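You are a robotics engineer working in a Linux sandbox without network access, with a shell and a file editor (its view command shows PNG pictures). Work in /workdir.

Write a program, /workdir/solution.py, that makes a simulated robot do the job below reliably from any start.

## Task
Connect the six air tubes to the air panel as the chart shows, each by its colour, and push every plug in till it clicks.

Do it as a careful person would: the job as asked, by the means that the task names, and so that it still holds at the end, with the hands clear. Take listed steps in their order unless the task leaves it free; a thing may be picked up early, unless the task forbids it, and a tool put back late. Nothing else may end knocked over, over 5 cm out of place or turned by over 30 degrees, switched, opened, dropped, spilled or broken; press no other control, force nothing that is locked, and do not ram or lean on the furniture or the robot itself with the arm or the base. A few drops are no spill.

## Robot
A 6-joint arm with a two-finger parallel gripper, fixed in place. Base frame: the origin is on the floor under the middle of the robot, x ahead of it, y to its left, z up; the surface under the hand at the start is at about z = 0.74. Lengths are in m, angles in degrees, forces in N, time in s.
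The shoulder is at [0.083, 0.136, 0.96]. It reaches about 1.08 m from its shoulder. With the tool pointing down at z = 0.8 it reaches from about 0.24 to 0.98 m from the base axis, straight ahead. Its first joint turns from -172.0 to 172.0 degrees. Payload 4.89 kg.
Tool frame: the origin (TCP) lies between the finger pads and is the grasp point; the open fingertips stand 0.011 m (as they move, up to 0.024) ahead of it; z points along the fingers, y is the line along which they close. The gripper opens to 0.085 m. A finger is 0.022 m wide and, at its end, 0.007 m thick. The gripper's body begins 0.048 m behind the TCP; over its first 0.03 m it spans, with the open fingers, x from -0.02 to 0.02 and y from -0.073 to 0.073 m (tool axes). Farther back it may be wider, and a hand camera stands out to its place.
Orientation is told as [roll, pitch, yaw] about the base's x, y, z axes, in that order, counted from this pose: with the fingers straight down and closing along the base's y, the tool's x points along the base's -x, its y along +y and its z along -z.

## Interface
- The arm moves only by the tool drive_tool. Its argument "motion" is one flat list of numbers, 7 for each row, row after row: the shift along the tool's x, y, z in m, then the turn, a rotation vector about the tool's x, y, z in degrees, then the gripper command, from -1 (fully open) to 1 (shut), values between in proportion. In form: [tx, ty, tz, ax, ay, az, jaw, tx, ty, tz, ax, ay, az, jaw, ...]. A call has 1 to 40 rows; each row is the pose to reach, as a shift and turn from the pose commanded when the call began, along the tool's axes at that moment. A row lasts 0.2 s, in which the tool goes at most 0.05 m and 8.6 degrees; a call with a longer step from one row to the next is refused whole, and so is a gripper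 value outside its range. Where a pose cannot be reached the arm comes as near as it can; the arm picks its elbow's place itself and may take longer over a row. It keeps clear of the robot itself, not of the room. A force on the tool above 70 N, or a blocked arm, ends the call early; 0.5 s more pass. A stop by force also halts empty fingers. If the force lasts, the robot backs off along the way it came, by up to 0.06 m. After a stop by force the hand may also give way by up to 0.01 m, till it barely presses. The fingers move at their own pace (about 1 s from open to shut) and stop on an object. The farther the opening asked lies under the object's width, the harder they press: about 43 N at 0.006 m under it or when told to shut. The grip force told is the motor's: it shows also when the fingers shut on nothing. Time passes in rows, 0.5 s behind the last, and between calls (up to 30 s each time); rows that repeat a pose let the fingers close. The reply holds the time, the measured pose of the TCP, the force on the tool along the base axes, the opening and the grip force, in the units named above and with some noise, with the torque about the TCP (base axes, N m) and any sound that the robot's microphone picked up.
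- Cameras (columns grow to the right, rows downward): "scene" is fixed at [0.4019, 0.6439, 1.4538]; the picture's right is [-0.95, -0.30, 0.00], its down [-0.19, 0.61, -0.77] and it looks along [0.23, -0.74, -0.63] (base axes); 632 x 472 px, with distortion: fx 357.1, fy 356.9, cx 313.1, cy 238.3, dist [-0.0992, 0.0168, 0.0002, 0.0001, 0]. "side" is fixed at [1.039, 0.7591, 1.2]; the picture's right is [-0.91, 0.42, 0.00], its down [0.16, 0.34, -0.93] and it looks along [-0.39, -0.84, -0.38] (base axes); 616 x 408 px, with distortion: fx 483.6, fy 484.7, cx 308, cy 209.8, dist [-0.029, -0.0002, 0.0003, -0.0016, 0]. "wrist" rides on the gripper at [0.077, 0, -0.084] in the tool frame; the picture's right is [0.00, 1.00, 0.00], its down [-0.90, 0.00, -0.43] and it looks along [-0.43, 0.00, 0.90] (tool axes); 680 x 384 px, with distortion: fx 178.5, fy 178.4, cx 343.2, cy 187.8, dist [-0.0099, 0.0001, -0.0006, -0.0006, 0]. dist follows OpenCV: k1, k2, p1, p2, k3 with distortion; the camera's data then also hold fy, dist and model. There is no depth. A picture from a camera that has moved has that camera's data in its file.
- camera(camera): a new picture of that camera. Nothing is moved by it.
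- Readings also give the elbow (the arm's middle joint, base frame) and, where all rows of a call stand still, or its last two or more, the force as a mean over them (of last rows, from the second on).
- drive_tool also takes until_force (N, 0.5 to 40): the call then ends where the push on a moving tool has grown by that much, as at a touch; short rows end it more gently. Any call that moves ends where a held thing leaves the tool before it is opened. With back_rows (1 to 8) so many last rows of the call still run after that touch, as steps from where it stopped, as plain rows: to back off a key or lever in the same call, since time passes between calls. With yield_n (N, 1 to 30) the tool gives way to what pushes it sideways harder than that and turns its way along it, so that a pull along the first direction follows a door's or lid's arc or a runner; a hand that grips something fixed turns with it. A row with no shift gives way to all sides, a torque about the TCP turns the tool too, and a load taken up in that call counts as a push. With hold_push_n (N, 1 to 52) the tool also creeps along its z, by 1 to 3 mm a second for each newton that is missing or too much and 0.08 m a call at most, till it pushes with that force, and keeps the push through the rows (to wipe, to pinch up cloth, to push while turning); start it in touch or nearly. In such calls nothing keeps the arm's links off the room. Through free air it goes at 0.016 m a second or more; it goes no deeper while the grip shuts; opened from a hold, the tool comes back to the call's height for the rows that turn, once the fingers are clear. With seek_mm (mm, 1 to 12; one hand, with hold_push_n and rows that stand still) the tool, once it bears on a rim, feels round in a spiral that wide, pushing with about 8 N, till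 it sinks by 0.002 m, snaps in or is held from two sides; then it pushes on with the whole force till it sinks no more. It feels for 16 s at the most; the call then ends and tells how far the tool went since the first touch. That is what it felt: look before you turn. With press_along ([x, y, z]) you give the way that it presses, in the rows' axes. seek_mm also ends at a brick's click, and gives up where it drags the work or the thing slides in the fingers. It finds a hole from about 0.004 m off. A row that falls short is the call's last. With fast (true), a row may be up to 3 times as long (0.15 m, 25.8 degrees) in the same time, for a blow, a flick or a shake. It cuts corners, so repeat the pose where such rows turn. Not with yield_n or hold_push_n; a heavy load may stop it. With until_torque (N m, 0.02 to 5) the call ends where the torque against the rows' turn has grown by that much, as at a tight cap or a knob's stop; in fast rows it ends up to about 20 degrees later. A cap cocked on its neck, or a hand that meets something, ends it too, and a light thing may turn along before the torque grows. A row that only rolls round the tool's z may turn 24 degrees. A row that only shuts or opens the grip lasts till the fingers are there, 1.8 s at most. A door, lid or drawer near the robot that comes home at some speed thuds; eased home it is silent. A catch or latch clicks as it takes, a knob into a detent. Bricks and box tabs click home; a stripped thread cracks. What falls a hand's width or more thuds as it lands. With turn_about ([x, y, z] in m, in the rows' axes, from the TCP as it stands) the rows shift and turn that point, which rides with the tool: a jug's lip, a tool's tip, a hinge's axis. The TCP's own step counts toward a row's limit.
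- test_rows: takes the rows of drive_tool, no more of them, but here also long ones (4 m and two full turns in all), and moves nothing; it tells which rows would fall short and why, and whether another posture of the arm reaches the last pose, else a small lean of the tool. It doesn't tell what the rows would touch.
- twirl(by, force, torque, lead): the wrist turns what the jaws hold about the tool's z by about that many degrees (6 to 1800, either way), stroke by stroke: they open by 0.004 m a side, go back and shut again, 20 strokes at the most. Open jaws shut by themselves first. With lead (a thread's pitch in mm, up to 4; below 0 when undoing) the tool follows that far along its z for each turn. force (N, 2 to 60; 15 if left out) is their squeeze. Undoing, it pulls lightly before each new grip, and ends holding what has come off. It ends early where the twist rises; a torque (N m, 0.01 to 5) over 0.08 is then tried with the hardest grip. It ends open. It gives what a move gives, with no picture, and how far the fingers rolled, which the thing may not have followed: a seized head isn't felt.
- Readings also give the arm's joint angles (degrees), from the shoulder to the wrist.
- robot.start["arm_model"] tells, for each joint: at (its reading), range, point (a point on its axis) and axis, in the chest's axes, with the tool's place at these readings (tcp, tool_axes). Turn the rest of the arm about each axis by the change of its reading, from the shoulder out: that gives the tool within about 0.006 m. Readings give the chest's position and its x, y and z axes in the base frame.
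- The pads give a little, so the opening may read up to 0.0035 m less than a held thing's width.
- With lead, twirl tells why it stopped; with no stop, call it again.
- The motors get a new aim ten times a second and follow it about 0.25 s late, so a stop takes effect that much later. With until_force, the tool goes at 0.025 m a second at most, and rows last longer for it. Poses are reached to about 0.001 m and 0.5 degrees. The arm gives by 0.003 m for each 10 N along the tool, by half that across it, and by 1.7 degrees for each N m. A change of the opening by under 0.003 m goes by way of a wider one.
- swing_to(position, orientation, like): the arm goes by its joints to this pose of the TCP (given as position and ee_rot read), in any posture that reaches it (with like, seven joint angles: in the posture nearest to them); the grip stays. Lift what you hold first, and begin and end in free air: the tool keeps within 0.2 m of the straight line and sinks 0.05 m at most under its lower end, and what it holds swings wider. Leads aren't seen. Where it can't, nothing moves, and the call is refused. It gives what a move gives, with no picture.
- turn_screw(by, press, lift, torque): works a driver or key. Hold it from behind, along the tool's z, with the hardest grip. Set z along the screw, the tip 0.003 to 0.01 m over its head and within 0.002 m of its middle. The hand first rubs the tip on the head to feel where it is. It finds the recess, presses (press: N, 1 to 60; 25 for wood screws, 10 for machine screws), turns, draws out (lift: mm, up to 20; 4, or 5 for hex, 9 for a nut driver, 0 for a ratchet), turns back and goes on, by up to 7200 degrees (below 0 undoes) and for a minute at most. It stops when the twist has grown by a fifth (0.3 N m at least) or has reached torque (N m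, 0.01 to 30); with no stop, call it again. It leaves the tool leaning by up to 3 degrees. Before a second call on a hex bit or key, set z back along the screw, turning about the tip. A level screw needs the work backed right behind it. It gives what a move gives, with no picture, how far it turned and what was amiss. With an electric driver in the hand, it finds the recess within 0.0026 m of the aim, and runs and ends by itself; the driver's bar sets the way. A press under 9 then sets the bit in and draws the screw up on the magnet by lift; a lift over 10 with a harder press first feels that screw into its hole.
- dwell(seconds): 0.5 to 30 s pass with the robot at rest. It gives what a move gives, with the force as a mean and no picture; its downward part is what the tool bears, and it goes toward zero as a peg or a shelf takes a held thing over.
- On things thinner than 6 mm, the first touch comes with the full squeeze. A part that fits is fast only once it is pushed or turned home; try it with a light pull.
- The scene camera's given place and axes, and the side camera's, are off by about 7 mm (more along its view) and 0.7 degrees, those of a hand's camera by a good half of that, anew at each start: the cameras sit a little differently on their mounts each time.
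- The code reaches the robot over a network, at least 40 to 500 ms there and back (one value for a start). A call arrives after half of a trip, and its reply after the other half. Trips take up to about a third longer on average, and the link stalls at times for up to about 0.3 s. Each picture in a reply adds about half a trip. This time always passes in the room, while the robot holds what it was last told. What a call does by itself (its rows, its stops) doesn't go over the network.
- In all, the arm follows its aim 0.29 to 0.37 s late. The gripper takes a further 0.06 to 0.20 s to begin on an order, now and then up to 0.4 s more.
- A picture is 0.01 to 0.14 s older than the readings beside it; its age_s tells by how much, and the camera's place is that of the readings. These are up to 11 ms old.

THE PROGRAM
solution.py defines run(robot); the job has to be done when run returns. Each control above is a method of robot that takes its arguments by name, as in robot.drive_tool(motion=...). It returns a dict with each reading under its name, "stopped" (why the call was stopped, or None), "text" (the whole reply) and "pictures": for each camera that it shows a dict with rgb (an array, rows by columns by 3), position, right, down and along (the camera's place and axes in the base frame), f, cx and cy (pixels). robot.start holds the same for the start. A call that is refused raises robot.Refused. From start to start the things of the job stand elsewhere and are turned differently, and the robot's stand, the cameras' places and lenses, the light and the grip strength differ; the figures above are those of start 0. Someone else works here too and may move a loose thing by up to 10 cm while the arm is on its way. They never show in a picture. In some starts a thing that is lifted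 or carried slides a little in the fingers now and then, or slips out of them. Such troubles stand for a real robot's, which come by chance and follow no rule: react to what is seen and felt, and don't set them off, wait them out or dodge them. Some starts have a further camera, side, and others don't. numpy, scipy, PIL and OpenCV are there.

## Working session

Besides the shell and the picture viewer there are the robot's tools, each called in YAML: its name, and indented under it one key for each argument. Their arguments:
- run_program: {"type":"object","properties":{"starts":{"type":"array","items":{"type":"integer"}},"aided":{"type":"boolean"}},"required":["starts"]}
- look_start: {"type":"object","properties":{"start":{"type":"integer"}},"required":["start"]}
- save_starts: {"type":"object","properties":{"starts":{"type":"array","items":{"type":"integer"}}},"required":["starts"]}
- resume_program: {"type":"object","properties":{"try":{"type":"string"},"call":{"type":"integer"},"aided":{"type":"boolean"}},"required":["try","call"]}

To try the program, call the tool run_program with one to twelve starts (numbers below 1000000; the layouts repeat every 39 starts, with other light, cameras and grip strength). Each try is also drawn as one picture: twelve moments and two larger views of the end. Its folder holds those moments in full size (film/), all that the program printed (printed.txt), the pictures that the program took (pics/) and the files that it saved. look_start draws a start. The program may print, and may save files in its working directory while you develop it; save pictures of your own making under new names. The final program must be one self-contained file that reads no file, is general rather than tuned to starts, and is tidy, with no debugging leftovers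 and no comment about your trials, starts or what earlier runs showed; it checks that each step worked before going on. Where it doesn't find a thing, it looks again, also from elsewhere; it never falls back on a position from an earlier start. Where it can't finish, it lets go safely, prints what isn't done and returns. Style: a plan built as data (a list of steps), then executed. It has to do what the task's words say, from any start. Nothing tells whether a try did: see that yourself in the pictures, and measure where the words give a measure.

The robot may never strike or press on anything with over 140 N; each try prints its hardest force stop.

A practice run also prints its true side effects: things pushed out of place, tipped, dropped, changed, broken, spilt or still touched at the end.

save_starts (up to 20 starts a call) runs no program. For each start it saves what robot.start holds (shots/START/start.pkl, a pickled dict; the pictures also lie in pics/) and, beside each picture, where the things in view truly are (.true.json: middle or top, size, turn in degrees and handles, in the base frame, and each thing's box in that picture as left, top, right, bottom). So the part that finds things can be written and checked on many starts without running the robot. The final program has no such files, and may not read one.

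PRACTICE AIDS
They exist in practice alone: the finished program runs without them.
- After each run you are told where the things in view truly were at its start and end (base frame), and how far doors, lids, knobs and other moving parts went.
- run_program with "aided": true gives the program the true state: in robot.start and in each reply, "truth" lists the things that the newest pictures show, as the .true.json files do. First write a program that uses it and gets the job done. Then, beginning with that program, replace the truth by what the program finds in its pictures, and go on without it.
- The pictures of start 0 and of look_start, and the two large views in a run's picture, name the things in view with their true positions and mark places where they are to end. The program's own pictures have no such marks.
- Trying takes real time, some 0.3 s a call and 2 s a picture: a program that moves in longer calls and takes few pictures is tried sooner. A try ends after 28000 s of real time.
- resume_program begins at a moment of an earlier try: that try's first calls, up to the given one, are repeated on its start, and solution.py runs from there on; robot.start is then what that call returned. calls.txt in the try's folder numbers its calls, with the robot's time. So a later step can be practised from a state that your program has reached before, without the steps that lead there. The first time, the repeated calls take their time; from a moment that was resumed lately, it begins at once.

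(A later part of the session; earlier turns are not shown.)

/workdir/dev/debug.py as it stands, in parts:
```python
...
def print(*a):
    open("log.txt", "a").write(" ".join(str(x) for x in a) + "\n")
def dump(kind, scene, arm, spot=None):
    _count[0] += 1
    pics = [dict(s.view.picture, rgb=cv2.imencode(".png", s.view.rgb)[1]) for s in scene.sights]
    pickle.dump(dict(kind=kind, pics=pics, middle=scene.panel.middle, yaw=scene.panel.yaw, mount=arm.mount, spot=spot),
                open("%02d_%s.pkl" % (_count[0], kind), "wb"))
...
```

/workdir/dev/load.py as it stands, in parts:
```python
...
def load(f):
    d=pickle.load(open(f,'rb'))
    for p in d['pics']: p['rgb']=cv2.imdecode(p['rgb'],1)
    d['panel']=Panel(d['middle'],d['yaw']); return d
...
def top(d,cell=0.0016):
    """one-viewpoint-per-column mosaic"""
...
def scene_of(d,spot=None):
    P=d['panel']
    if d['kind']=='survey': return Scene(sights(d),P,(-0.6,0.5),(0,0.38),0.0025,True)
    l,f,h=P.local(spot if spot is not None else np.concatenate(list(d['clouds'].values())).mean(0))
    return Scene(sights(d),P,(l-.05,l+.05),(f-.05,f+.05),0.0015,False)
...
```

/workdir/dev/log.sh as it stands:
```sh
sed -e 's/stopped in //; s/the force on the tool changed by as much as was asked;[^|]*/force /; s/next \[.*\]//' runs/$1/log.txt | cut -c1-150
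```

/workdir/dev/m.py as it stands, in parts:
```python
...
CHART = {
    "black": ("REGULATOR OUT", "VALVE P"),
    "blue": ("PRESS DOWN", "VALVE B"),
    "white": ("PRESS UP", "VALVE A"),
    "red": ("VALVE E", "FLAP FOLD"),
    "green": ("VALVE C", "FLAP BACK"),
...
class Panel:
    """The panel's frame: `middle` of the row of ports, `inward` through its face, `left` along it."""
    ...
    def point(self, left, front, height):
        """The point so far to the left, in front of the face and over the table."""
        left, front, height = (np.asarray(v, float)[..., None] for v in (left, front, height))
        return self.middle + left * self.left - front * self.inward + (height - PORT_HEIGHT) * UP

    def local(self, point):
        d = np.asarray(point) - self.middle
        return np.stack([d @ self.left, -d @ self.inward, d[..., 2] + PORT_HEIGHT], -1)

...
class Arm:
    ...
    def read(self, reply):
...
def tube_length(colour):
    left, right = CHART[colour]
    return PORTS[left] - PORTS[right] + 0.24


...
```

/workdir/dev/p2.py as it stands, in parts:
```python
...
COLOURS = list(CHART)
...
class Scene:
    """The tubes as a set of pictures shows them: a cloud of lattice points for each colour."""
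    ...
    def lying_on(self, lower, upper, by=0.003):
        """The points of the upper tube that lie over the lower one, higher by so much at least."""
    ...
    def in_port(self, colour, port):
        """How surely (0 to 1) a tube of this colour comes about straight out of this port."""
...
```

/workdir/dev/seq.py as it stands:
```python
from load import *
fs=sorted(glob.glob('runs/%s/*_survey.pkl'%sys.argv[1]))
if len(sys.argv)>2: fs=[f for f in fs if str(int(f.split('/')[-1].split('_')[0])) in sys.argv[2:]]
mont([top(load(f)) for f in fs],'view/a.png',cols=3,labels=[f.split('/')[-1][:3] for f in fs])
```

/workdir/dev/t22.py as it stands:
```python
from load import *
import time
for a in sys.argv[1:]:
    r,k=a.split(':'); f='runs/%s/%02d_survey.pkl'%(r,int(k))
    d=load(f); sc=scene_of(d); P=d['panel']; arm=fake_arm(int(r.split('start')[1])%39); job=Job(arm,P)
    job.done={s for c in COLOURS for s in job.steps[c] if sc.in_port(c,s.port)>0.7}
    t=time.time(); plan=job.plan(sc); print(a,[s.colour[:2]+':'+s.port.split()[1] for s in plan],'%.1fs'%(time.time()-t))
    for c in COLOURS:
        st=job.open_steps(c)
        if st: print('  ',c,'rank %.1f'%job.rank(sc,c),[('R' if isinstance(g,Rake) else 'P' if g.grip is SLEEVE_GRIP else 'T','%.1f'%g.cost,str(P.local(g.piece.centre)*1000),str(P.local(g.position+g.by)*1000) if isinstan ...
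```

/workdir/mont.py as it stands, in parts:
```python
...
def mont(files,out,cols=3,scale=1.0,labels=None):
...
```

run_program:
  starts: [299,264,265,266,271,273,286,278]

```text
start 299: the program ran to its end; ended at 1475 s after 712 calls; force stops 0; side effects: none; picture: runs/035_start299/film.png
truly, at the start (base frame, m): black air tube middle [0.748, -0.021, 0.749]; black plug middle [0.845, 0.177, 0.747], turned 158.0 degrees; black plug middle [0.649, -0.218, 0.749], turned -20.0 degrees; blue air tube middle [0.778, -0.101, 0.743]; blue plug middle [0.928, 0.056, 0.747], turned -45.0 degrees; blue plug middle [0.627, -0.258, 0.747], turned -48.0 degrees; white air tube middle [0.677, -0.161, 0.744]; white plug middle [0.786, -0.027, 0.747], turned 144.0 degrees; white plug middle [0.565, -0.293, 0.747], turned -44.0 degrees; red air tube middle [0.847, 0.012, 0.747]; red plug middle [0.917, 0.15, 0.747], turned 152.0 degrees; red plug middle [0.779, -0.127, 0.748], turned -51.0 degrees; green air tube middle [0.71, -0.087, 0.748]; green plug middle [0.825, 0.096, 0.747], turned -33.0 degrees; green plug middle [0.581, -0.259, 0.747], turned 137.0 degrees; yellow air tube middle [0.573, -0.061, 0.743]
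truly, at the end (base frame, m): black air tube middle [0.816, 0.06, 0.773]; black plug middle [0.975, 0.071, 0.776], turned 48.0 degrees; black plug middle [0.825, -0.079, 0.776], turned 43.0 degrees; blue air tube middle [0.773, 0.018, 0.767]; blue plug middle [0.921, 0.016, 0.776], turned 42.0 degrees; blue plug middle [0.776, -0.128, 0.776], turned -138.0 degrees; white air tube middle [0.781, 0.002, 0.776]; white plug middle [0.882, -0.023, 0.776], turned 47.0 degrees; white plug middle [0.801, -0.104, 0.776], turned 43.0 degrees; red air tube middle [0.614, -0.173, 0.769]; red plug middle [0.645, -0.26, 0.776], turned 47.0 degrees; red plug middle [0.702, -0.203, 0.775], turned 51.0 degrees; green air tube middle [0.602, -0.157, 0.762]; green plug middle [0.606, -0.299, 0.776], turned -131.0 degrees; green plug middle [0.751, -0.154, 0.777], turned 56.0 degrees; yellow air tube middle [0.557, -0.191, 0.758]
All twelve plugs clicked in. rounds 17 1343 s

start 264: the program ran to its end; ended at 1491 s after 583 calls; force stops 0; side effects: none; picture: runs/035_start264/film.png
truly, at the start (base frame, m): black air tube middle [0.628, -0.017, 0.743]; black plug middle [0.784, 0.14, 0.747], turned -50.0 degrees; black plug middle [0.473, -0.175, 0.747], turned 136.0 degrees; blue air tube middle [0.615, -0.215, 0.743]; blue plug middle [0.755, -0.048, 0.747], turned -41.0 degrees; blue plug middle [0.475, -0.381, 0.747], turned -42.0 degrees; white air tube middle [0.702, -0.179, 0.744]; white plug middle [0.837, -0.072, 0.747], turned 132.0 degrees; white plug middle [0.567, -0.286, 0.747], turned -61.0 degrees; red air tube middle [0.864, -0.075, 0.744]; red plug middle [0.97, 0.038, 0.747], turned 139.0 degrees; red plug middle [0.757,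 -0.188, 0.747], turned -45.0 degrees; green air tube middle [0.731, -0.024, 0.743]; green plug middle [0.872, 0.142, 0.747], turned -47.0 degrees; green plug middle [0.591, -0.19, 0.747], turned 144.0 degrees; yellow air tube middle [0.569, -0.152, 0.743]
truly, at the end (base frame, m): black air tube middle [0.828, 0.004, 0.765]; black plug middle [0.976, 0.0, 0.776], turned 84.0 degrees; black plug middle [0.824, -0.149, 0.776], turned -134.0 degrees; blue air tube middle [0.77, -0.055, 0.769]; blue plug middle [0.776, -0.2, 0.776], turned -147.0 degrees; blue plug middle [0.921, -0.055, 0.776], turned -79.0 degrees; white air tube middle [0.781, -0.067, 0.771]; white plug middle [0.801, -0.175, 0.776], turned -162.0 degrees; white plug middle [0.882, -0.094, 0.776], turned 17.0 degrees; red air tube middle [0.611, -0.246, 0.771]; red plug middle [0.645, -0.331, 0.776], turned 48.0 degrees; red plug middle [0.702, -0.273, 0.776], turned 44.0 degrees; green air tube middle [0.607, -0.219, 0.769]; green plug middle [0.751, -0.225, 0.776], turned 92.0 degrees; green plug middle [0.606, -0.369, 0.776], turned -125.0 degrees; yellow air tube middle [0.557, -0.26, 0.763]
All twelve plugs clicked in. rounds 13 1209 s

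start 265: the program ran to its end; ended at 1420 s after 619 calls; force stops 0; side effects: none; picture: runs/035_start265/film.png
truly, at the start (base frame, m): black air tube middle [0.523, -0.003, 0.743]; black plug middle [0.686, 0.147, 0.747], turned -53.0 degrees; black plug middle [0.36, -0.153, 0.747], turned 134.0 degrees; blue air tube middle [0.538, -0.15, 0.745]; blue plug middle [0.666, 0.025, 0.748], turned -57.0 degrees; blue plug middle [0.393, -0.31, 0.747], turned 142.0 degrees; white air tube middle [0.641, -0.106, 0.744]; white plug middle [0.77, 0.009, 0.747], turned 135.0 degrees; white plug middle [0.512, -0.22, 0.747], turned -54.0 degrees; red air tube middle [0.765, 0.035, 0.744]; red plug middle [0.877, 0.143, 0.747], turned 136.0 degrees; red plug middle [0.652, -0.071, 0.747], turned -48.0 degrees; green air tube middle [0.697, -0.102, 0.743]; green plug middle [0.843, 0.059, 0.747], turned -50.0 degrees; green plug middle [0.55, -0.263, 0.747], turned 143.0 degrees; yellow air tube middle [0.598, -0.062, 0.749]
truly, at the end (base frame, m): black air tube middle [0.757, 0.074, 0.765]; black plug middle [0.905, 0.071, 0.776], turned -178.0 degrees; black plug middle [0.755, -0.079, 0.776], turned -49.0 degrees; blue air tube middle [0.7, 0.016, 0.768]; blue plug middle [0.85, 0.016, 0.776], turned -135.0 degrees; blue plug middle [0.705, -0.129, 0.776], turned -134.0 degrees; white air tube middle [0.705, -0.002, 0.772]; white plug middle [0.73, -0.104, 0.776], turned -135.0 degrees; white plug middle [0.811, -0.023, 0.775], turned -134.0 degrees; red air tube middle [0.541, -0.177, 0.77]; red plug middle [0.631, -0.203, 0.776], turned -131.0 degrees; red plug middle [0.574, -0.26, 0.776], turned 45.0 degrees; green air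 tube middle [0.536, -0.149, 0.764]; green plug middle [0.536, -0.299, 0.776], turned 43.0 degrees; green plug middle [0.68, -0.154, 0.776], turned 45.0 degrees; yellow air tube middle [0.491, -0.185, 0.771]
All twelve plugs clicked in. rounds 14 1226 s

start 266: the program ran to its end; ended at 1513 s after 626 calls; force stops 0; side effects: none; picture: runs/035_start266/film.png
truly, at the start (base frame, m): black air tube middle [0.517, -0.061, 0.743]; black plug middle [0.68, 0.09, 0.747], turned -52.0 degrees; black plug middle [0.355, -0.211, 0.747], turned 134.0 degrees; blue air tube middle [0.474, -0.309, 0.743]; blue plug middle [0.617, -0.144, 0.747], turned -42.0 degrees; blue plug middle [0.332, -0.474, 0.747], turned -43.0 degrees; white air tube middle [0.629, -0.216, 0.744]; white plug middle [0.75, -0.093, 0.747], turned 138.0 degrees; white plug middle [0.503, -0.334, 0.747], turned -47.0 degrees; red air tube middle [0.705, -0.159, 0.744]; red plug middle [0.815, -0.049, 0.747], turned 137.0 degrees; red plug middle [0.596, -0.269, 0.747], turned -46.0 degrees; green air tube middle [0.717, -0.107, 0.744]; green plug middle [0.879, 0.038, 0.747], turned -54.0 degrees; green plug middle [0.555, -0.253, 0.747], turned 135.0 degrees; yellow air tube middle [0.54, -0.173, 0.743]
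truly, at the end (base frame, m): black air tube middle [0.722, -0.031, 0.765]; black plug middle [0.869, -0.035, 0.776], turned -168.0 degrees; black plug middle [0.719, -0.185, 0.776], turned -134.0 degrees; blue air tube middle [0.665, -0.091, 0.768]; blue plug middle [0.67, -0.235, 0.776], turned 172.0 degrees; blue plug middle [0.815, -0.09, 0.776], turned 16.0 degrees; white air tube middle [0.676, -0.102, 0.769]; white plug middle [0.776, -0.128, 0.776], turned -146.0 degrees; white plug middle [0.694, -0.21, 0.776], turned -131.0 degrees; red air tube middle [0.505, -0.281, 0.771]; red plug middle [0.539, -0.366, 0.776], turned 46.0 degrees; red plug middle [0.596, -0.309, 0.776], turned 44.0 degrees; green air tube middle [0.502, -0.254, 0.765]; green plug middle [0.645, -0.26, 0.776], turned -139.0 degrees; green plug middle [0.5, -0.405, 0.776], turned -133.0 degrees; yellow air tube middle [0.451, -0.295, 0.767]
All twelve plugs clicked in. rounds 13 1209 s

start 271: the program ran to its end; ended at 1603 s after 750 calls; force stops 0; side effects: none; picture: runs/035_start271/film.png
truly, at the start (base frame, m): black air tube middle [0.751, -0.03, 0.743]; black plug middle [0.914, 0.119, 0.747], turned -48.0 degrees; black plug middle [0.59, -0.182, 0.747], turned 134.0 degrees; blue air tube middle [0.7, -0.253, 0.743]; blue plug middle [0.87, -0.118, 0.747], turned -52.0 degrees; blue plug middle [0.531, -0.39, 0.747], turned -51.0 degrees; white air tube middle [0.624, -0.321, 0.748]; white plug middle [0.776, -0.24, 0.747], turned -65.0 degrees; white plug middle [0.474, -0.407, 0.747], turned 123.0 degrees; red air tube middle [0.705, -0.226, 0.748]; red plug middle [0.797, -0.101, 0.747], turned 144.0 degrees; red plug middle [0.62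, -0.356, 0.747], turned -34.0 degrees; green air tube middle [0.661, -0.141, 0.749]; green plug middle [0.84, -0.017, 0.747], turned -64.0 degrees; green plug middle [0.489, -0.273, 0.747], turned 128.0 degrees; yellow air tube middle [0.673, -0.129, 0.745]
truly, at the end (base frame, m): black air tube middle [0.828, -0.065, 0.773]; black plug middle [0.976, -0.071, 0.776], turned 45.0 degrees; black plug middle [0.825, -0.22, 0.776], turned -132.0 degrees; blue air tube middle [0.771, -0.125, 0.764]; blue plug middle [0.776, -0.27, 0.776], turned 36.0 degrees; blue plug middle [0.921, -0.125, 0.776], turned -142.0 degrees; white air tube middle [0.776, -0.144, 0.77]; white plug middle [0.8, -0.246, 0.776], turned -134.0 degrees; white plug middle [0.882, -0.164, 0.776], turned -135.0 degrees; red air tube middle [0.612, -0.318, 0.771]; red plug middle [0.702, -0.344, 0.776], turned -134.0 degrees; red plug middle [0.645, -0.401, 0.776], turned 34.0 degrees; green air tube middle [0.606, -0.292, 0.766]; green plug middle [0.606, -0.44, 0.776], turned -136.0 degrees; green plug middle [0.751, -0.295, 0.776], turned -135.0 degrees; yellow air tube middle [0.557, -0.331, 0.768]
All twelve plugs clicked in. rounds 18 1400 s

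start 273: the program ran to its end; ended at 1195 s after 556 calls; force stops 0; side effects: none; picture: runs/035_start273/film.png
truly, at the start (base frame, m): black air tube middle [0.683, 0.093, 0.743]; black plug middle [0.844, 0.246, 0.747], turned -52.0 degrees; black plug middle [0.523, -0.059, 0.747], turned 135.0 degrees; blue air tube middle [0.724, -0.092, 0.744]; blue plug middle [0.904, 0.029, 0.747], turned -53.0 degrees; blue plug middle [0.532, -0.193, 0.747], turned 121.0 degrees; white air tube middle [0.661, -0.251, 0.776]; white plug middle [0.83, -0.246, 0.805], turned 87.0 degrees; white plug middle [0.496, -0.286, 0.748], turned -76.0 degrees; red air tube middle [0.766, -0.07, 0.748]; red plug middle [0.851, 0.06, 0.747], turned 147.0 degrees; red plug middle [0.691, -0.206, 0.747], turned -29.0 degrees; green air tube middle [0.799, 0.04, 0.743]; green plug middle [0.951, 0.195, 0.747], turned -46.0 degrees; green plug middle [0.647, -0.116, 0.747], turned -48.0 degrees; yellow air tube middle [0.639, -0.048, 0.743]
truly, at the end (base frame, m): black air tube middle [0.828, 0.075, 0.773]; black plug middle [0.976, 0.07, 0.776], turned 54.0 degrees; black plug middle [0.825, -0.08, 0.776], turned -131.0 degrees; blue air tube middle [0.771, 0.016, 0.767]; blue plug middle [0.776, -0.129, 0.776], turned 50.0 degrees; blue plug middle [0.921, 0.016, 0.776], turned -121.0 degrees; white air tube middle [0.779, 0.0, 0.77]; white plug middle [0.882, -0.023, 0.776], turned 44.0 degrees; white plug middle [0.8, -0.104, 0.776], turned 46.0 degrees; red air tube middle [0.619, -0.169, 0.776]; red plug middle [0.702, -0.203, 0.776], turned 43.0 degrees; red plug middle [0.645, -0.26, 0.776], turned 46.0 degrees; green air tube middle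 [0.608, -0.148, 0.762]; green plug middle [0.751, -0.154, 0.776], turned -141.0 degrees; green plug middle [0.606, -0.299, 0.776], turned -132.0 degrees; yellow air tube middle [0.557, -0.189, 0.765]
All twelve plugs clicked in. rounds 12 1044 s

start 286: the program ran to its end; ended at 1438 s after 824 calls; force stops 0; side effects: air blue a on the floor; air blue b on the floor; picture: runs/035_start286/film.png
truly, at the start (base frame, m): black air tube middle [0.788, 0.0, 0.743]; black plug middle [0.958, 0.142, 0.747], turned -46.0 degrees; black plug middle [0.617, -0.141, 0.747], turned 131.0 degrees; blue air tube middle [0.724, -0.145, 0.749]; blue plug middle [0.888, -0.016, 0.748], turned -77.0 degrees; blue plug middle [0.613, -0.328, 0.747], turned 157.0 degrees; white air tube middle [0.745, -0.279, 0.744]; white plug middle [0.868, -0.158, 0.747], turned 139.0 degrees; white plug middle [0.622, -0.4, 0.747], turned -57.0 degrees; red air tube middle [0.852, -0.1, 0.744]; red plug middle [0.961, 0.01, 0.747], turned 138.0 degrees; red plug middle [0.742, -0.209, 0.747], turned -46.0 degrees; green air tube middle [0.764, -0.044, 0.75]; green plug middle [0.948, 0.055, 0.747], turned -50.0 degrees; green plug middle [0.566, -0.042, 0.723], turned 85.0 degrees; yellow air tube middle [0.622, -0.179, 0.745]
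truly, at the end (base frame, m): black air tube middle [0.897, 0.002, 0.77]; black plug middle [1.046, 0.0, 0.776], turned 46.0 degrees; black plug middle [0.896, -0.15, 0.776], turned 42.0 degrees; blue air tube middle [0.543, 0.278, 0.006]; blue plug middle [0.421, 0.099, 0.008], turned 143.0 degrees; blue plug middle [0.694, 0.43, 0.007], turned -50.0 degrees; white air tube middle [0.852, -0.068, 0.768]; white plug middle [0.953, -0.094, 0.776], turned 46.0 degrees; white plug middle [0.871, -0.175, 0.776], turned 45.0 degrees; red air tube middle [0.682, -0.246, 0.77]; red plug middle [0.716, -0.331, 0.776], turned -141.0 degrees; red plug middle [0.773, -0.274, 0.776], turned -143.0 degrees; green air tube middle [0.678, -0.218, 0.765]; green plug middle [0.822, -0.225, 0.776], turned -135.0 degrees; green plug middle [0.677, -0.369, 0.776], turned -136.0 degrees; yellow air tube middle [0.627, -0.26, 0.766]
Not done: blue to PRESS DOWN, blue to VALVE B. rounds 25 1181 s

start 278: the program ran to its end; ended at 1896 s after 816 calls; force stops 0; side effects: none; picture: runs/035_start278/film.png
truly, at the start (base frame, m): black air tube middle [0.585, 0.121, 0.743]; black plug middle [0.753, 0.266, 0.747], turned -54.0 degrees; black plug middle [0.418, -0.024, 0.747], turned 132.0 degrees; blue air tube middle [0.594, -0.141, 0.78]; blue plug middle [0.807, -0.125, 0.805], turned 88.0 degrees; blue plug middle [0.39, -0.202, 0.748], turned -71.0 degrees; white air tube middle [0.726, -0.13, 0.795]; white plug middle [0.885, -0.138, 0.759], turned -34.0 degrees; white plug middle [0.567, -0.108, 0.752], turned 38.0 degrees; red air tube middle [0.707, -0.01, 0.744]; red plug middle [0.803, 0.112, 0.747], turned -55.0 degrees; red plug middle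 [0.615, -0.134, 0.747], turned -37.0 degrees; green air tube middle [0.732, 0.133, 0.743]; green plug middle [0.907, 0.262, 0.747], turned 128.0 degrees; green plug middle [0.546, 0.021, 0.747], turned -63.0 degrees; yellow air tube middle [0.507, -0.067, 0.746]
truly, at the end (base frame, m): black air tube middle [0.757, 0.144, 0.773]; black plug middle [0.755, -0.009, 0.776], turned 46.0 degrees; black plug middle [0.905, 0.141, 0.776], turned 30.0 degrees; blue air tube middle [0.702, 0.088, 0.767]; blue plug middle [0.705, -0.058, 0.776], turned 44.0 degrees; blue plug middle [0.85, 0.087, 0.776], turned 45.0 degrees; white air tube middle [0.704, 0.068, 0.772]; white plug middle [0.811, 0.048, 0.776], turned 47.0 degrees; white plug middle [0.73, -0.034, 0.776], turned 44.0 degrees; red air tube middle [0.543, -0.109, 0.788]; red plug middle [0.631, -0.133, 0.776], turned 45.0 degrees; red plug middle [0.575, -0.189, 0.776], turned 44.0 degrees; green air tube middle [0.537, -0.078, 0.764]; green plug middle [0.536, -0.228, 0.776], turned 21.0 degrees; green plug middle [0.68, -0.083, 0.776], turned -91.0 degrees; yellow air tube middle [0.486, -0.119, 0.766]
All twelve plugs clicked in. rounds 20 1601 s
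```

```bash
cd /workdir; sh dev/log.sh 035_start286 | cut -c1-190 | head -32;  python3 dev/seq.py 035_start286 1 3 5 7 9 11; python3 dev/t22.py 035_start286:1 | cut -c1-220; sh dev/log.sh 023_start208 | cut -c1-190 | head -14
```

```text
01 green VALVE C call 39  
   pick plug [266.9 119.    6.2] fit 1.03 turn 86 pitch -1.7 cost 0.2 rp [0. 0.] open 22.0 [-5.   0.  17.5]
     ! call 54 ['lay_out', 'carry']  | heard thud, thud F [ 0.6  0.5 -0.1] [-385.3   86.5  493.7]
   push True [ 0.4 12.8  0.6] roll 0 w 13.6
03 green FLAP BACK call 85  
   pick plug [-313.9  268.     6.4] fit 1.02 turn -109 pitch -0.2 cost 0.5 rp [ 0.  -0.2] open 22.0 [-5.   0.  17.5]
   push True [ 0.5 13.3  0.4] roll -0 w 14.1
05 white VALVE A call 125  
   pick plug [-280.    26.8    6.7] fit 0.86 turn -89 pitch -2.7 cost 3.4 rp [14.  0.] open 18.5 [-1.   0.  20.7]
   push True [ 0.6 13.1  0.8] roll -0 w 14.0
07 white PRESS UP call 168  
   pick plug [129.2 332.4 -28.5] fit 1.13 turn 162 pitch 31.1 cost 0.0 rp [ 0.  31.1] open 22.0 [-5.   0.  17.5]
   push True [ 0.5 12.6 -0.2] roll -0 w 13.7
09 red FLAP FOLD call 208  
   pick plug [243.6  77.2   6.7] fit 1.02 turn 92 pitch 0.2 cost 0.6 rp [0. 0.] open 22.0 [-5.   0.  17.5]
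   push True [ 0.4 13.6  0.6] roll -0 w 14.1
11 red VALVE E call 251  
   pick plug [-101.7  305.    -5.3] fit 0.98 turn 161 pitch 14.5 cost 3.7 rp [ 0.  14.5] open 18.5 [-1.   0.  17.5]
   push False [ 0.3 17.9  2.7] roll 0 w 13.8
   regrip
   push True [ 0.9 12.5 -0.6] roll -2 w 13.9
13 yellow VALVE D call 296  
   pick plug [-358.5  156.9    7.7] fit 1.00 turn -84 pitch -1.5 cost 0.0 rp [0. 0.] open 22.0 [-5.   0.  17.5]
   push True [ 0.3 12.7  0.7] roll -0 w 13.5
15 yellow EJECTOR AIR call 341  
   pick plug [-404.8  221.2    6.6] fit 0.99 turn -88 pitch -0.4 cost 0.0 rp [0. 0.] open 22.0 [-5.   0.  17.5]
   push True [ 0.5 11.6  0.5] roll -0 w 13.8
17 black REGULATOR OUT call 381  
   pick plug [311.1 175.1   5.6] fit 1.07 turn 87 pitch -0.6 cost 0.4 rp [0. 0.] open 22.0 [-5.   0.  17.5]
   push True [ 0.2 13.   0.6] roll 24 w 14.2
19 black VALVE P call 426  
   pick plug [-81.   92.2  35.7] fit 1.05 turn -82 pitch -3.6 cost 2.6 rp [ 0.  -3.6] open 18.5 [-1.   0.  17.5]
035_start286:1 ['gr:C', 'gr:BACK', 'wh:A', 'wh:UP', 'bl:OUT', 'bl:P', 're:FOLD', 're:E', 'ye:D', 'ye:AIR', 'bl:DOWN', 'bl:B'] 2.2s
   black rank -0.4 [('P', '6.5', '[335.1 173.    5.3]', (86, '[0. 0.]', '[-5.   0.  17.5]')), ('P', '15.7', '[-100.9  214.2    5.8]', (-94, '[0. 0.]', '[-5.   0.  17.5]'))]
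   blue rank 2.3 [('P', '5.7', '[-235.9   86.2    6.3]', (-69, '[0. 0.]', '[-5.   0.  17.5]')), ('P', '14.4', '[174.  112.4   7. ]', (64, '[10.   4.3]', '[-5.  0. 20.]'))]
   white rank -16.4 [('P', '2.3', '[-282.3   28.5    8.1]', (-91, '[14. -4.]', '[-5.   0.  20.8]')), ('P', '5.7', '[59.8 24.9  8.1]', (86, '[-14.  -5.]', '[-5.  0. 21.]'))]
   red rank 0.8 [('P', '0.0', '[244.1  77.4   6.2]', (90, '[0. 0.]', '[-5.   0.  17.5]')), ('P', '0.0', '[-61.   77.6   6.4]', (-89, '[0. 0.]', '[-5.   0.  17.5]'))]
   green rank -18.3 [('P', '13.7', '[-68.2 318.5 -17. ]', (-152, '[-10.   23.6]', '[-5.   0.  17.5]')), ('P', '13.7', '[266.2 118.8   5.9]', (86, '[0. 0.]', '[-5.   0.  17.5]'))]
   yellow rank 1.9 [('P', '4.8', '[-359.8  155.     6.2]', (-78, '[0. 0.]', '[-5.   0.  17.5]')), ('P', '16.3', '[108.7 197.6   7.4]', (93, '[0. 0.]', '[-5.   0.  17.5]'))]
01 green VALVE C call 37  
   pick plug [-68.2 318.1 -16.9] fit 1.00 turn -152 pitch 24.0 cost 1.2 rp [-10.  24.] open 18.5 [-1.   0.  17.5]
   push True [-0.1 11.7  0.6] roll -0 w 13.6
03 green FLAP BACK call 83  
   pick plug [-344.2   91.3    6.5] fit 1.05 turn -67 pitch -0.0 cost 0.0 rp [0. 0.] open 22.0 [-5.   0.  17.5]
   push True [-0.1 12.5  0.7] roll -1 w 13.4
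05 white VALVE A call 123  
   pick plug [-280.    27.     6.6] fit 0.89 turn -89 pitch -2.3 cost 2.5 rp [14.  0.] open 18.5 [-5.   0.  20.7]
     ! call 136 ['lift_out', 'carry'] row 34: force | heard None F [ 0.1  0.5 -0.1] [-229.4   68.2  357.7]
VALVE A: the white tube is caught
   set down [-280.3   69.5    8.3]
     ! call 142 ['sight_from', 'look_from']  | heard thud F [ 0.3 -0.7 -0.1] [-220.7  200.5  185.8]
07 white VALVE A call 161  
   pick plug [-422.2  246.2    6.6] fit 1.02 turn -94 pitch 1.1 cost 0.0 rp [0. 0.] open 22.0 [-5.   0.  17.5]
```

View /workdir/view/a.png

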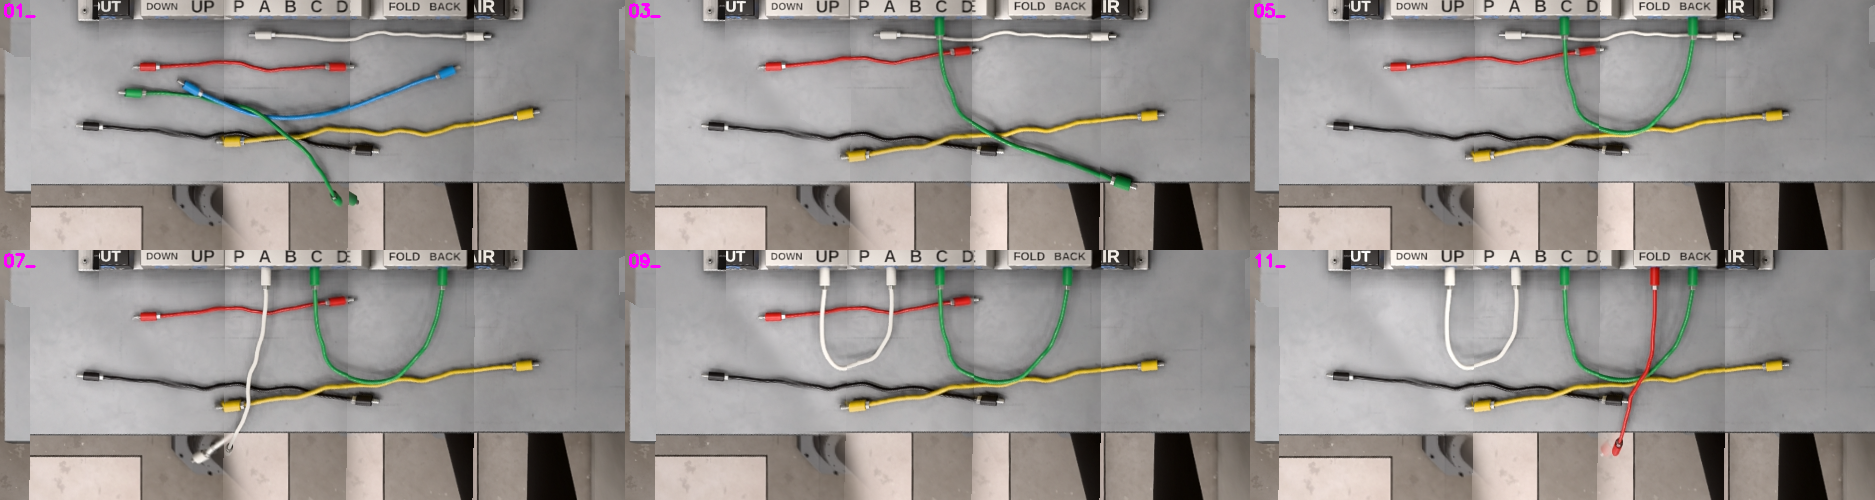

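```bash
cd /workdir; cat > dev/t47.py <<'E'
# cache of clouds before/after each lift of a loose tube
from load import *
import re,os
os.makedirs('cache',exist_ok=True)
def light(r,k):
    f='cache/%s_%s.pkl'%(r,k)
    if not os.path.exists(f):
        d=load('runs/%s/%s_survey.pkl'%(r,k)); sc=scene_of(d); P=d['panel']
        done={(c,p) for c in COLOURS for p in CHART[c] if sc.in_port(c,p)>0.7}
        pickle.dump(dict(clouds=sc.clouds,middle=P.middle,yaw=P.yaw,done=done),open(f,'wb'))
for r in sys.argv[1:]:
    L=open('runs/%s/log.txt'%r).read(); blocks=re.split(r'^(?=\d\d \w+ )',L,flags=re.M)[1:]
    ks=[b[:2] for b in blocks]; begun=set()
    for i,b in enumerate(blocks[:-1]):
        c=b.split()[1]
        if c not in begun and 'pick' in b and "don't get round" not in b and len(begun)<5:
            light(r,ks[i]); light(r,ks[i+1])
        if 'push True' in b: begun.add(c)
E
L=$(ls runs | grep -E '^(023|028|029|032|035)'); (python3 dev/t47.py $(echo "$L" | head -20) > /tmp/a.txt 2>&1 &  python3 dev/t47.py $(echo "$L" | tail -20) > /tmp/b.txt 2>&1; wait); cat /tmp/a.txt /tmp/b.txt; ls cache | wc -l
```

```text
398
```

```bash
cd /workdir; cat > dev/t48.py <<'E'
from load import *
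import re,os
def light(r,k):
    d=pickle.load(open('cache/%s_%s.pkl'%(r,k),'rb')); sc=Scene.__new__(Scene); sc.clouds=d['clouds']; sc.panel=Panel(d['middle'],d['yaw']); sc.done=d['done']; return sc
rows=[];n=0
for r in sorted({f.rsplit('_',1)[0] for f in os.listdir('cache')}):
    L=open('runs/%s/log.txt'%r).read(); blocks=re.split(r'^(?=\d\d \w+ )',L,flags=re.M)[1:]
    ks=[b[:2] for b in blocks]; begun=set()
    for i,b in enumerate(blocks[:-1]):
        c=b.split()[1]
        if c not in begun and 'pick' in b and "don't get round" not in b and len(begun)<5:
            A,B=light(r,ks[i]),light(r,ks[i+1]); P=A.panel; n+=1
            at=np.array(re.search(r'pick \w+ \[(.*?)\]',b).group(1).split(),float)/1000; ctr=P.point(*at)
            for o in COLOURS:
                if o==c or o in begun or not len(A.clouds[o]): continue
                a,bb=P.local(A.clouds[o]),P.local(B.clouds[o])
                on=A.lying_on(c,o); un=A.lying_on(o,c); any_=A.lying_on(c,o,-0.002)
                move=np.median(cKDTree(a[:,:2]).query(bb[:,:2])[0]) if len(bb)>50 else 9
                mv=max(move,np.linalg.norm(np.percentile(a[:,:2],(3,97),axis=0)-np.percentile(bb[:,:2],(3,97),axis=0),axis=1).max()) if move<9 else 9
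                free=np.percentile(np.linalg.norm(on-ctr,axis=1),(10,50,90)) if len(on)>=12 else np.full(3,np.nan)
                if len(on)>=12 or mv>0.05:
                    rows.append((tube_length(c)-free[1] if len(on)>=12 else -1,'%s %s %6s<-%6s on %3d un %3d any %3d free %s behind %.2f moved %.2f front %.2f->%.2f h %.2f'%(r,ks[i],c,o,len(on),len(un),len(any_),np.round(free*100),tube_length(c)-free[1],mv,np.percentile(a[:,1],97),np.percentile(bb[:,1],97) if move<9 else 9,np.percentile(bb[:,2],97) if move<9 else 9)))
        if 'push True' in b: begun.add(c)
print(n)
for _,t in sorted(rows): print(t)
E
python3 dev/t48.py
```

```text
203
023_start197 05  white<- black on   0 un   0 any   0 free [nan nan nan] behind nan moved 0.24 front 0.23->0.23 h 0.01
023_start199 01  green<- black on   0 un  93 any   0 free [nan nan nan] behind nan moved 0.13 front 0.24->0.24 h 0.02
023_start201 05  white<- black on   0 un   0 any   0 free [nan nan nan] behind nan moved 0.11 front 0.25->0.25 h 0.01
023_start202 01 yellow<-  blue on   0 un 513 any   0 free [nan nan nan] behind nan moved 0.11 front 0.12->0.18 h 0.02
023_start206 01  white<- green on   6 un   0 any   6 free [nan nan nan] behind nan moved 0.06 front 0.21->0.17 h 0.01
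023_start208 07  white<- black on   0 un   0 any   0 free [nan nan nan] behind nan moved 0.20 front 0.22->0.22 h 0.02
028_start242 05    red<- black on   0 un   0 any   0 free [nan nan nan] behind nan moved 0.13 front 0.25->0.25 h 0.01
028_start248 15   blue<-   red on   0 un  20 any   0 free [nan nan nan] behind nan moved 0.20 front 0.15->0.14 h 0.02
028_start248 15   blue<- green on   0 un 112 any   1 free [nan nan nan] behind nan moved 0.20 front 0.17->0.18 h 0.01
028_start251 05   blue<- black on   0 un  89 any   0 free [nan nan nan] behind nan moved 0.10 front 0.27->0.27 h 0.01
028_start259 01  white<-   red on   5 un  52 any   7 free [nan nan nan] behind nan moved 0.12 front 0.33->0.33 h 0.01
028_start259 13   blue<- black on   0 un   0 any   0 free [nan nan nan] behind nan moved 0.12 front 0.22->0.22 h 0.01
028_start259 13   blue<- green on   0 un  20 any   3 free [nan nan nan] behind nan moved 0.06 front 0.17->0.17 h 0.02
028_start270 11  green<-  blue on   4 un   1 any  19 free [nan nan nan] behind nan moved 0.09 front 0.12->0.14 h 0.02
028_start270 11  green<- black on   0 un   0 any   0 free [nan nan nan] behind nan moved 0.20 front 0.22->0.22 h 0.01
029_start267 01   blue<- white on   0 un   0 any   0 free [nan nan nan] behind nan moved 0.05 front 0.08->0.12 h 0.04
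029_start269 19  green<-   red on   0 un 213 any   4 free [nan nan nan] behind nan moved 0.09 front 0.14->0.22 h 0.02
029_start272 09  green<- black on   0 un   0 any   0 free [nan nan nan] behind nan moved 0.21 front 0.24->0.24 h 0.01
032_start260 09  white<- black on   2 un  21 any   5 free [nan nan nan] behind nan moved 0.14 front 0.18->0.22 h 0.02
032_start260 09  white<- green on   0 un 119 any   1 free [nan nan nan] behind nan moved 0.19 front 0.14->0.20 h 0.02
032_start262 09   blue<- green on   0 un   0 any   0 free [nan nan nan] behind nan moved 0.05 front 0.16->0.14 h 0.02
032_start263 05  white<- black on   0 un   0 any   0 free [nan nan nan] behind nan moved 0.20 front 0.23->0.23 h 0.01
035_start264 01    red<- white on   0 un   0 any   0 free [nan nan nan] behind nan moved 0.16 front 0.11->0.27 h 0.02
035_start265 01  green<- black on   0 un   0 any   0 free [nan nan nan] behind nan moved 0.08 front 0.24->0.24 h 0.01
035_start265 20  white<-  blue on   0 un  33 any   3 free [nan nan nan] behind nan moved 0.07 front 0.12->0.18 h 0.01
035_start266 01    red<- black on   0 un   0 any   0 free [nan nan nan] behind nan moved 0.22 front 0.25->0.25 h 0.01
035_start266 01    red<- white on   0 un 644 any   0 free [nan nan nan] behind nan moved 0.20 front 0.07->0.26 h 0.02
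035_start271 01  white<- black on   0 un   0 any   0 free [nan nan nan] behind nan moved 0.08 front 0.21->0.21 h 0.01
035_start273 09    red<- black on   0 un   0 any   0 free [nan nan nan] behind nan moved 0.22 front 0.24->0.24 h 0.01
035_start278 01  white<- black on   0 un   7 any   0 free [nan nan nan] behind nan moved 0.19 front 0.24->0.24 h 0.01
035_start278 03  white<- black on   0 un   0 any   0 free [nan nan nan] behind nan moved 0.14 front 0.24->0.24 h 0.01
035_start286 09    red<- black on   0 un   0 any   0 free [nan nan nan] behind nan moved 0.12 front 0.22->0.22 h 0.02
028_start259 17  black<- green on  20 un   0 any  48 free [56. 56. 56.] behind -0.11 moved 0.00 front 0.17->0.17 h 0.02
023_start197 19 yellow<-   red on  83 un   0 any 150 free [47. 48. 48.] behind 0.01 moved 0.00 front 0.19->0.18 h 0.02
028_start238 13 yellow<-  blue on  85 un   0 any  98 free [46. 47. 48.] behind 0.01 moved 0.01 front 0.15->0.14 h 0.02
029_start252 17 yellow<- green on  37 un 229 any  69 free [46. 47. 48.] behind 0.02 moved 0.03 front 0.22->0.21 h 0.02
028_start238 09  black<-yellow on  26 un   0 any 156 free [42. 43. 43.] behind 0.03 moved 0.00 front 0.24->0.24 h 0.01
029_start252 09  black<-yellow on  25 un   0 any  29 free [42. 43. 43.] behind 0.03 moved 0.00 front 0.20->0.20 h 0.02
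023_start199 17 yellow<-  blue on  39 un   0 any  52 free [44. 46. 47.] behind 0.03 moved 0.00 front 0.16->0.16 h 0.02
023_start199 05  black<-yellow on  18 un   0 any 141 free [42. 42. 43.] behind 0.03 moved 0.00 front 0.24->0.24 h 0.01
035_start271 13  black<-yellow on 422 un   0 any 563 free [21. 40. 44.] behind 0.05 moved 0.00 front 0.20->0.19 h 0.02
029_start272 13  white<-   red on  31 un   0 any  31 free [29. 30. 30.] behind 0.06 moved 0.13 front 0.15->0.15 h 0.01
032_start262 17  black<-yellow on  71 un  35 any 327 free [37. 38. 39.] behind 0.08 moved 0.00 front 0.27->0.27 h 0.01
035_start271 01  white<-  blue on 171 un  55 any 172 free [25. 27. 28.] behind 0.08 moved 0.00 front 0.11->0.10 h 0.01
035_start278 24  green<-yellow on  63 un   0 any  63 free [35. 36. 37.] behind 0.09 moved 0.02 front 0.16->0.15 h 0.02
035_start286 13 yellow<- black on 132 un  28 any 234 free [38. 40. 41.] behind 0.09 moved 0.03 front 0.22->0.19 h 0.01
032_start253 01  green<-   red on  28 un   0 any  45 free [34. 35. 36.] behind 0.10 moved 0.00 front 0.09->0.09 h 0.02
029_start244 15 yellow<- green on 215 un   0 any 221 free [36. 39. 40.] behind 0.10 moved 0.00 front 0.16->0.16 h 0.02
023_start202 10  black<-  blue on 112 un   0 any 119 free [34. 35. 36.] behind 0.10 moved 0.00 front 0.18->0.18 h 0.02
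029_start256 11 yellow<- black on  27 un  29 any  99 free [37. 38. 40.] behind 0.11 moved 0.13 front 0.26->0.20 h 0.01
029_start269 05  black<- green on 145 un   0 any 181 free [28. 34. 35.] behind 0.11 moved 0.00 front 0.16->0.16 h 0.03
035_start271 13  black<- green on 324 un   0 any 370 free [30. 33. 45.] behind 0.12 moved 0.00 front 0.21->0.21 h 0.02
023_start197 01  green<- white on  84 un   0 any  99 free [31. 32. 35.] behind 0.12 moved 0.07 front 0.07->0.08 h 0.04
023_start197 09   blue<-   red on 104 un  68 any 104 free [30. 31. 33.] behind 0.13 moved 0.07 front 0.14->0.19 h 0.03
028_start242 09  black<-yellow on 118 un  79 any 273 free [30. 32. 34.] behind 0.14 moved 0.00 front 0.25->0.25 h 0.01
028_start237 09  black<-yellow on  82 un   3 any  91 free [30. 31. 32.] behind 0.14 moved 0.01 front 0.21->0.21 h 0.01
035_start299 09  black<- green on 368 un  93 any 527 free [ 8. 31. 33.] behind 0.14 moved 0.11 front 0.14->0.18 h 0.02
023_start208 11  black<-yellow on 179 un  36 any 257 free [28. 31. 34.] behind 0.14 moved 0.12 front 0.20->0.24 h 0.01
023_start208 01  green<-  blue on  58 un   1 any 112 free [28. 30. 32.] behind 0.15 moved 0.06 front 0.16->0.19 h 0.02
029_start256 19  green<-  blue on 116 un  79 any 124 free [28. 29. 32.] behind 0.15 moved 0.00 front 0.15->0.15 h 0.01
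035_start299 01    red<-  blue on 183 un  43 any 183 free [12. 16. 20.] behind 0.16 moved 0.02 front 0.06->0.08 h 0.05
032_start253 01  green<-  blue on  20 un  28 any  25 free [28. 28. 29.] behind 0.16 moved 0.00 front 0.12->0.11 h 0.02
032_start260 01    red<-  blue on 198 un  71 any 198 free [12. 16. 19.] behind 0.16 moved 0.00 front 0.06->0.06 h 0.03
023_start202 01 yellow<- white on 139 un   0 any 139 free [31. 32. 34.] behind 0.16 moved 0.11 front 0.09->0.10 h 0.02
029_start272 03   blue<-   red on  45 un   0 any  45 free [27. 28. 28.] behind 0.17 moved 0.00 front 0.15->0.15 h 0.05
023_start201 01    red<-yellow on  13 un  25 any  13 free [14. 14. 14.] behind 0.18 moved 0.00 front 0.13->0.13 h 0.02
029_start268 23 yellow<- green on 118 un   0 any 122 free [26. 30. 32.] behind 0.18 moved 0.00 front 0.17->0.17 h 0.01
028_start238 05  white<- black on  27 un   8 any  44 free [16. 17. 17.] behind 0.19 moved 0.00 front 0.24->0.24 h 0.01
028_start238 01  green<- white on  87 un 161 any  89 free [22. 25. 27.] behind 0.19 moved 0.06 front 0.04->0.04 h 0.02
035_start271 01  white<-   red on  13 un   2 any  13 free [16. 16. 17.] behind 0.19 moved 0.10 front 0.12->0.15 h 0.01
035_start265 16 yellow<- white on  28 un  57 any  28 free [28. 29. 30.] behind 0.20 moved 0.11 front 0.18->0.20 h 0.01
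029_start269 11   blue<-   red on  74 un   0 any  74 free [23. 24. 25.] behind 0.20 moved 0.01 front 0.14->0.14 h 0.02
032_start253 16    red<-  blue on 120 un  72 any 120 free [10. 11. 13.] behind 0.21 moved 0.03 front 0.11->0.11 h 0.02
023_start206 05  green<-   red on 175 un   0 any 180 free [23. 24. 25.] behind 0.21 moved 0.00 front 0.12->0.12 h 0.02
028_start251 13  green<-yellow on  40 un  14 any  65 free [23. 24. 24.] behind 0.21 moved 0.01 front 0.20->0.19 h 0.01
035_start273 05   blue<-   red on  64 un  26 any  64 free [23. 23. 24.] behind 0.21 moved 0.01 front 0.10->0.10 h 0.02
023_start199 01  green<- white on 157 un 163 any 157 free [21. 23. 27.] behind 0.22 moved 0.05 front 0.04->0.02 h 0.02
023_start206 09  black<-yellow on 203 un   0 any 227 free [19. 23. 25.] behind 0.22 moved 0.00 front 0.21->0.21 h 0.01
023_start201 17   blue<-yellow on  61 un  38 any  63 free [21. 22. 23.] behind 0.23 moved 0.22 front 0.13->0.18 h 0.02
023_start208 11  black<-  blue on 420 un   0 any 562 free [18. 22. 26.] behind 0.23 moved 0.00 front 0.19->0.19 h 0.02
029_start272 09  green<-   red on  20 un   0 any  20 free [21. 22. 22.] behind 0.23 moved 0.04 front 0.13->0.15 h 0.05
023_start202 14   blue<-   red on  38 un   0 any  38 free [20. 21. 21.] behind 0.24 moved 0.00 front 0.11->0.11 h 0.01
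029_start244 01   blue<- white on  82 un  96 any  85 free [20. 20. 22.] behind 0.24 moved 0.01 front 0.09->0.09 h 0.01
035_start271 20  green<-yellow on 244 un 427 any 569 free [ 8. 19. 28.] behind 0.25 moved 0.16 front 0.20->0.19 h 0.02
023_start202 14   blue<- white on  27 un   2 any  45 free [15. 16. 19.] behind 0.29 moved 0.01 front 0.10->0.10 h 0.02
035_start278 28 yellow<-   red on  64 un  84 any 106 free [18. 19. 20.] behind 0.30 moved 0.16 front 0.16->0.13 h 0.02
029_start272 03   blue<- green on  86 un  29 any 146 free [11. 12. 16.] behind 0.33 moved 0.01 front 0.10->0.10 h 0.01
035_start286 01  green<-  blue on  46 un  14 any  97 free [ 9. 10. 13.] behind 0.34 moved 9.00 front 0.16->9.00 h 9.00
032_start260 17  black<- green on 440 un 354 any 637 free [ 5.  9. 29.] behind 0.36 moved 9.00 front 0.20->9.00 h 9.00
```

```bash
cd /workdir; cat > dev/seq2.py <<'E'
from load import *
fs=['runs/%s/%02d_survey.pkl'%(a.split(':')[0],int(k)) for a in sys.argv[1:] for k in a.split(':')[1].split(',')]
mont([top(load(f)) for f in fs],'view/a.png',cols=3,labels=[f[14:-11] for f in fs])
E
python3 dev/seq2.py 035_start264:1,3,5 035_start266:1,3,5 035_start271:20,22,24; sh dev/log.sh 035_start264 | head -4 | cut -c1-170;  sh dev/log.sh 035_start266 | head -4| cut -c1-170
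```

```text
01 red FLAP FOLD call 39  
   pick plug [319.9  41.7   6.6] fit 1.03 turn 93 pitch -1.8 cost 2.0 rp [-10.   0.] open 22.0 [-5.  0. 20.]
   push True [ 0.2 12.   0.6] roll -0 w 13.6
03 red VALVE E call 82  
01 red FLAP FOLD call 42  
   pick plug [248.5  39.5   7.3] fit 0.99 turn 90 pitch -0.6 cost 2.1 rp [-10.   0.] open 18.5 [-1.   0.  19.7]
   push True [-0.6 13.6  0.6] roll -0 w 13.4
03 red VALVE E call 85  
```

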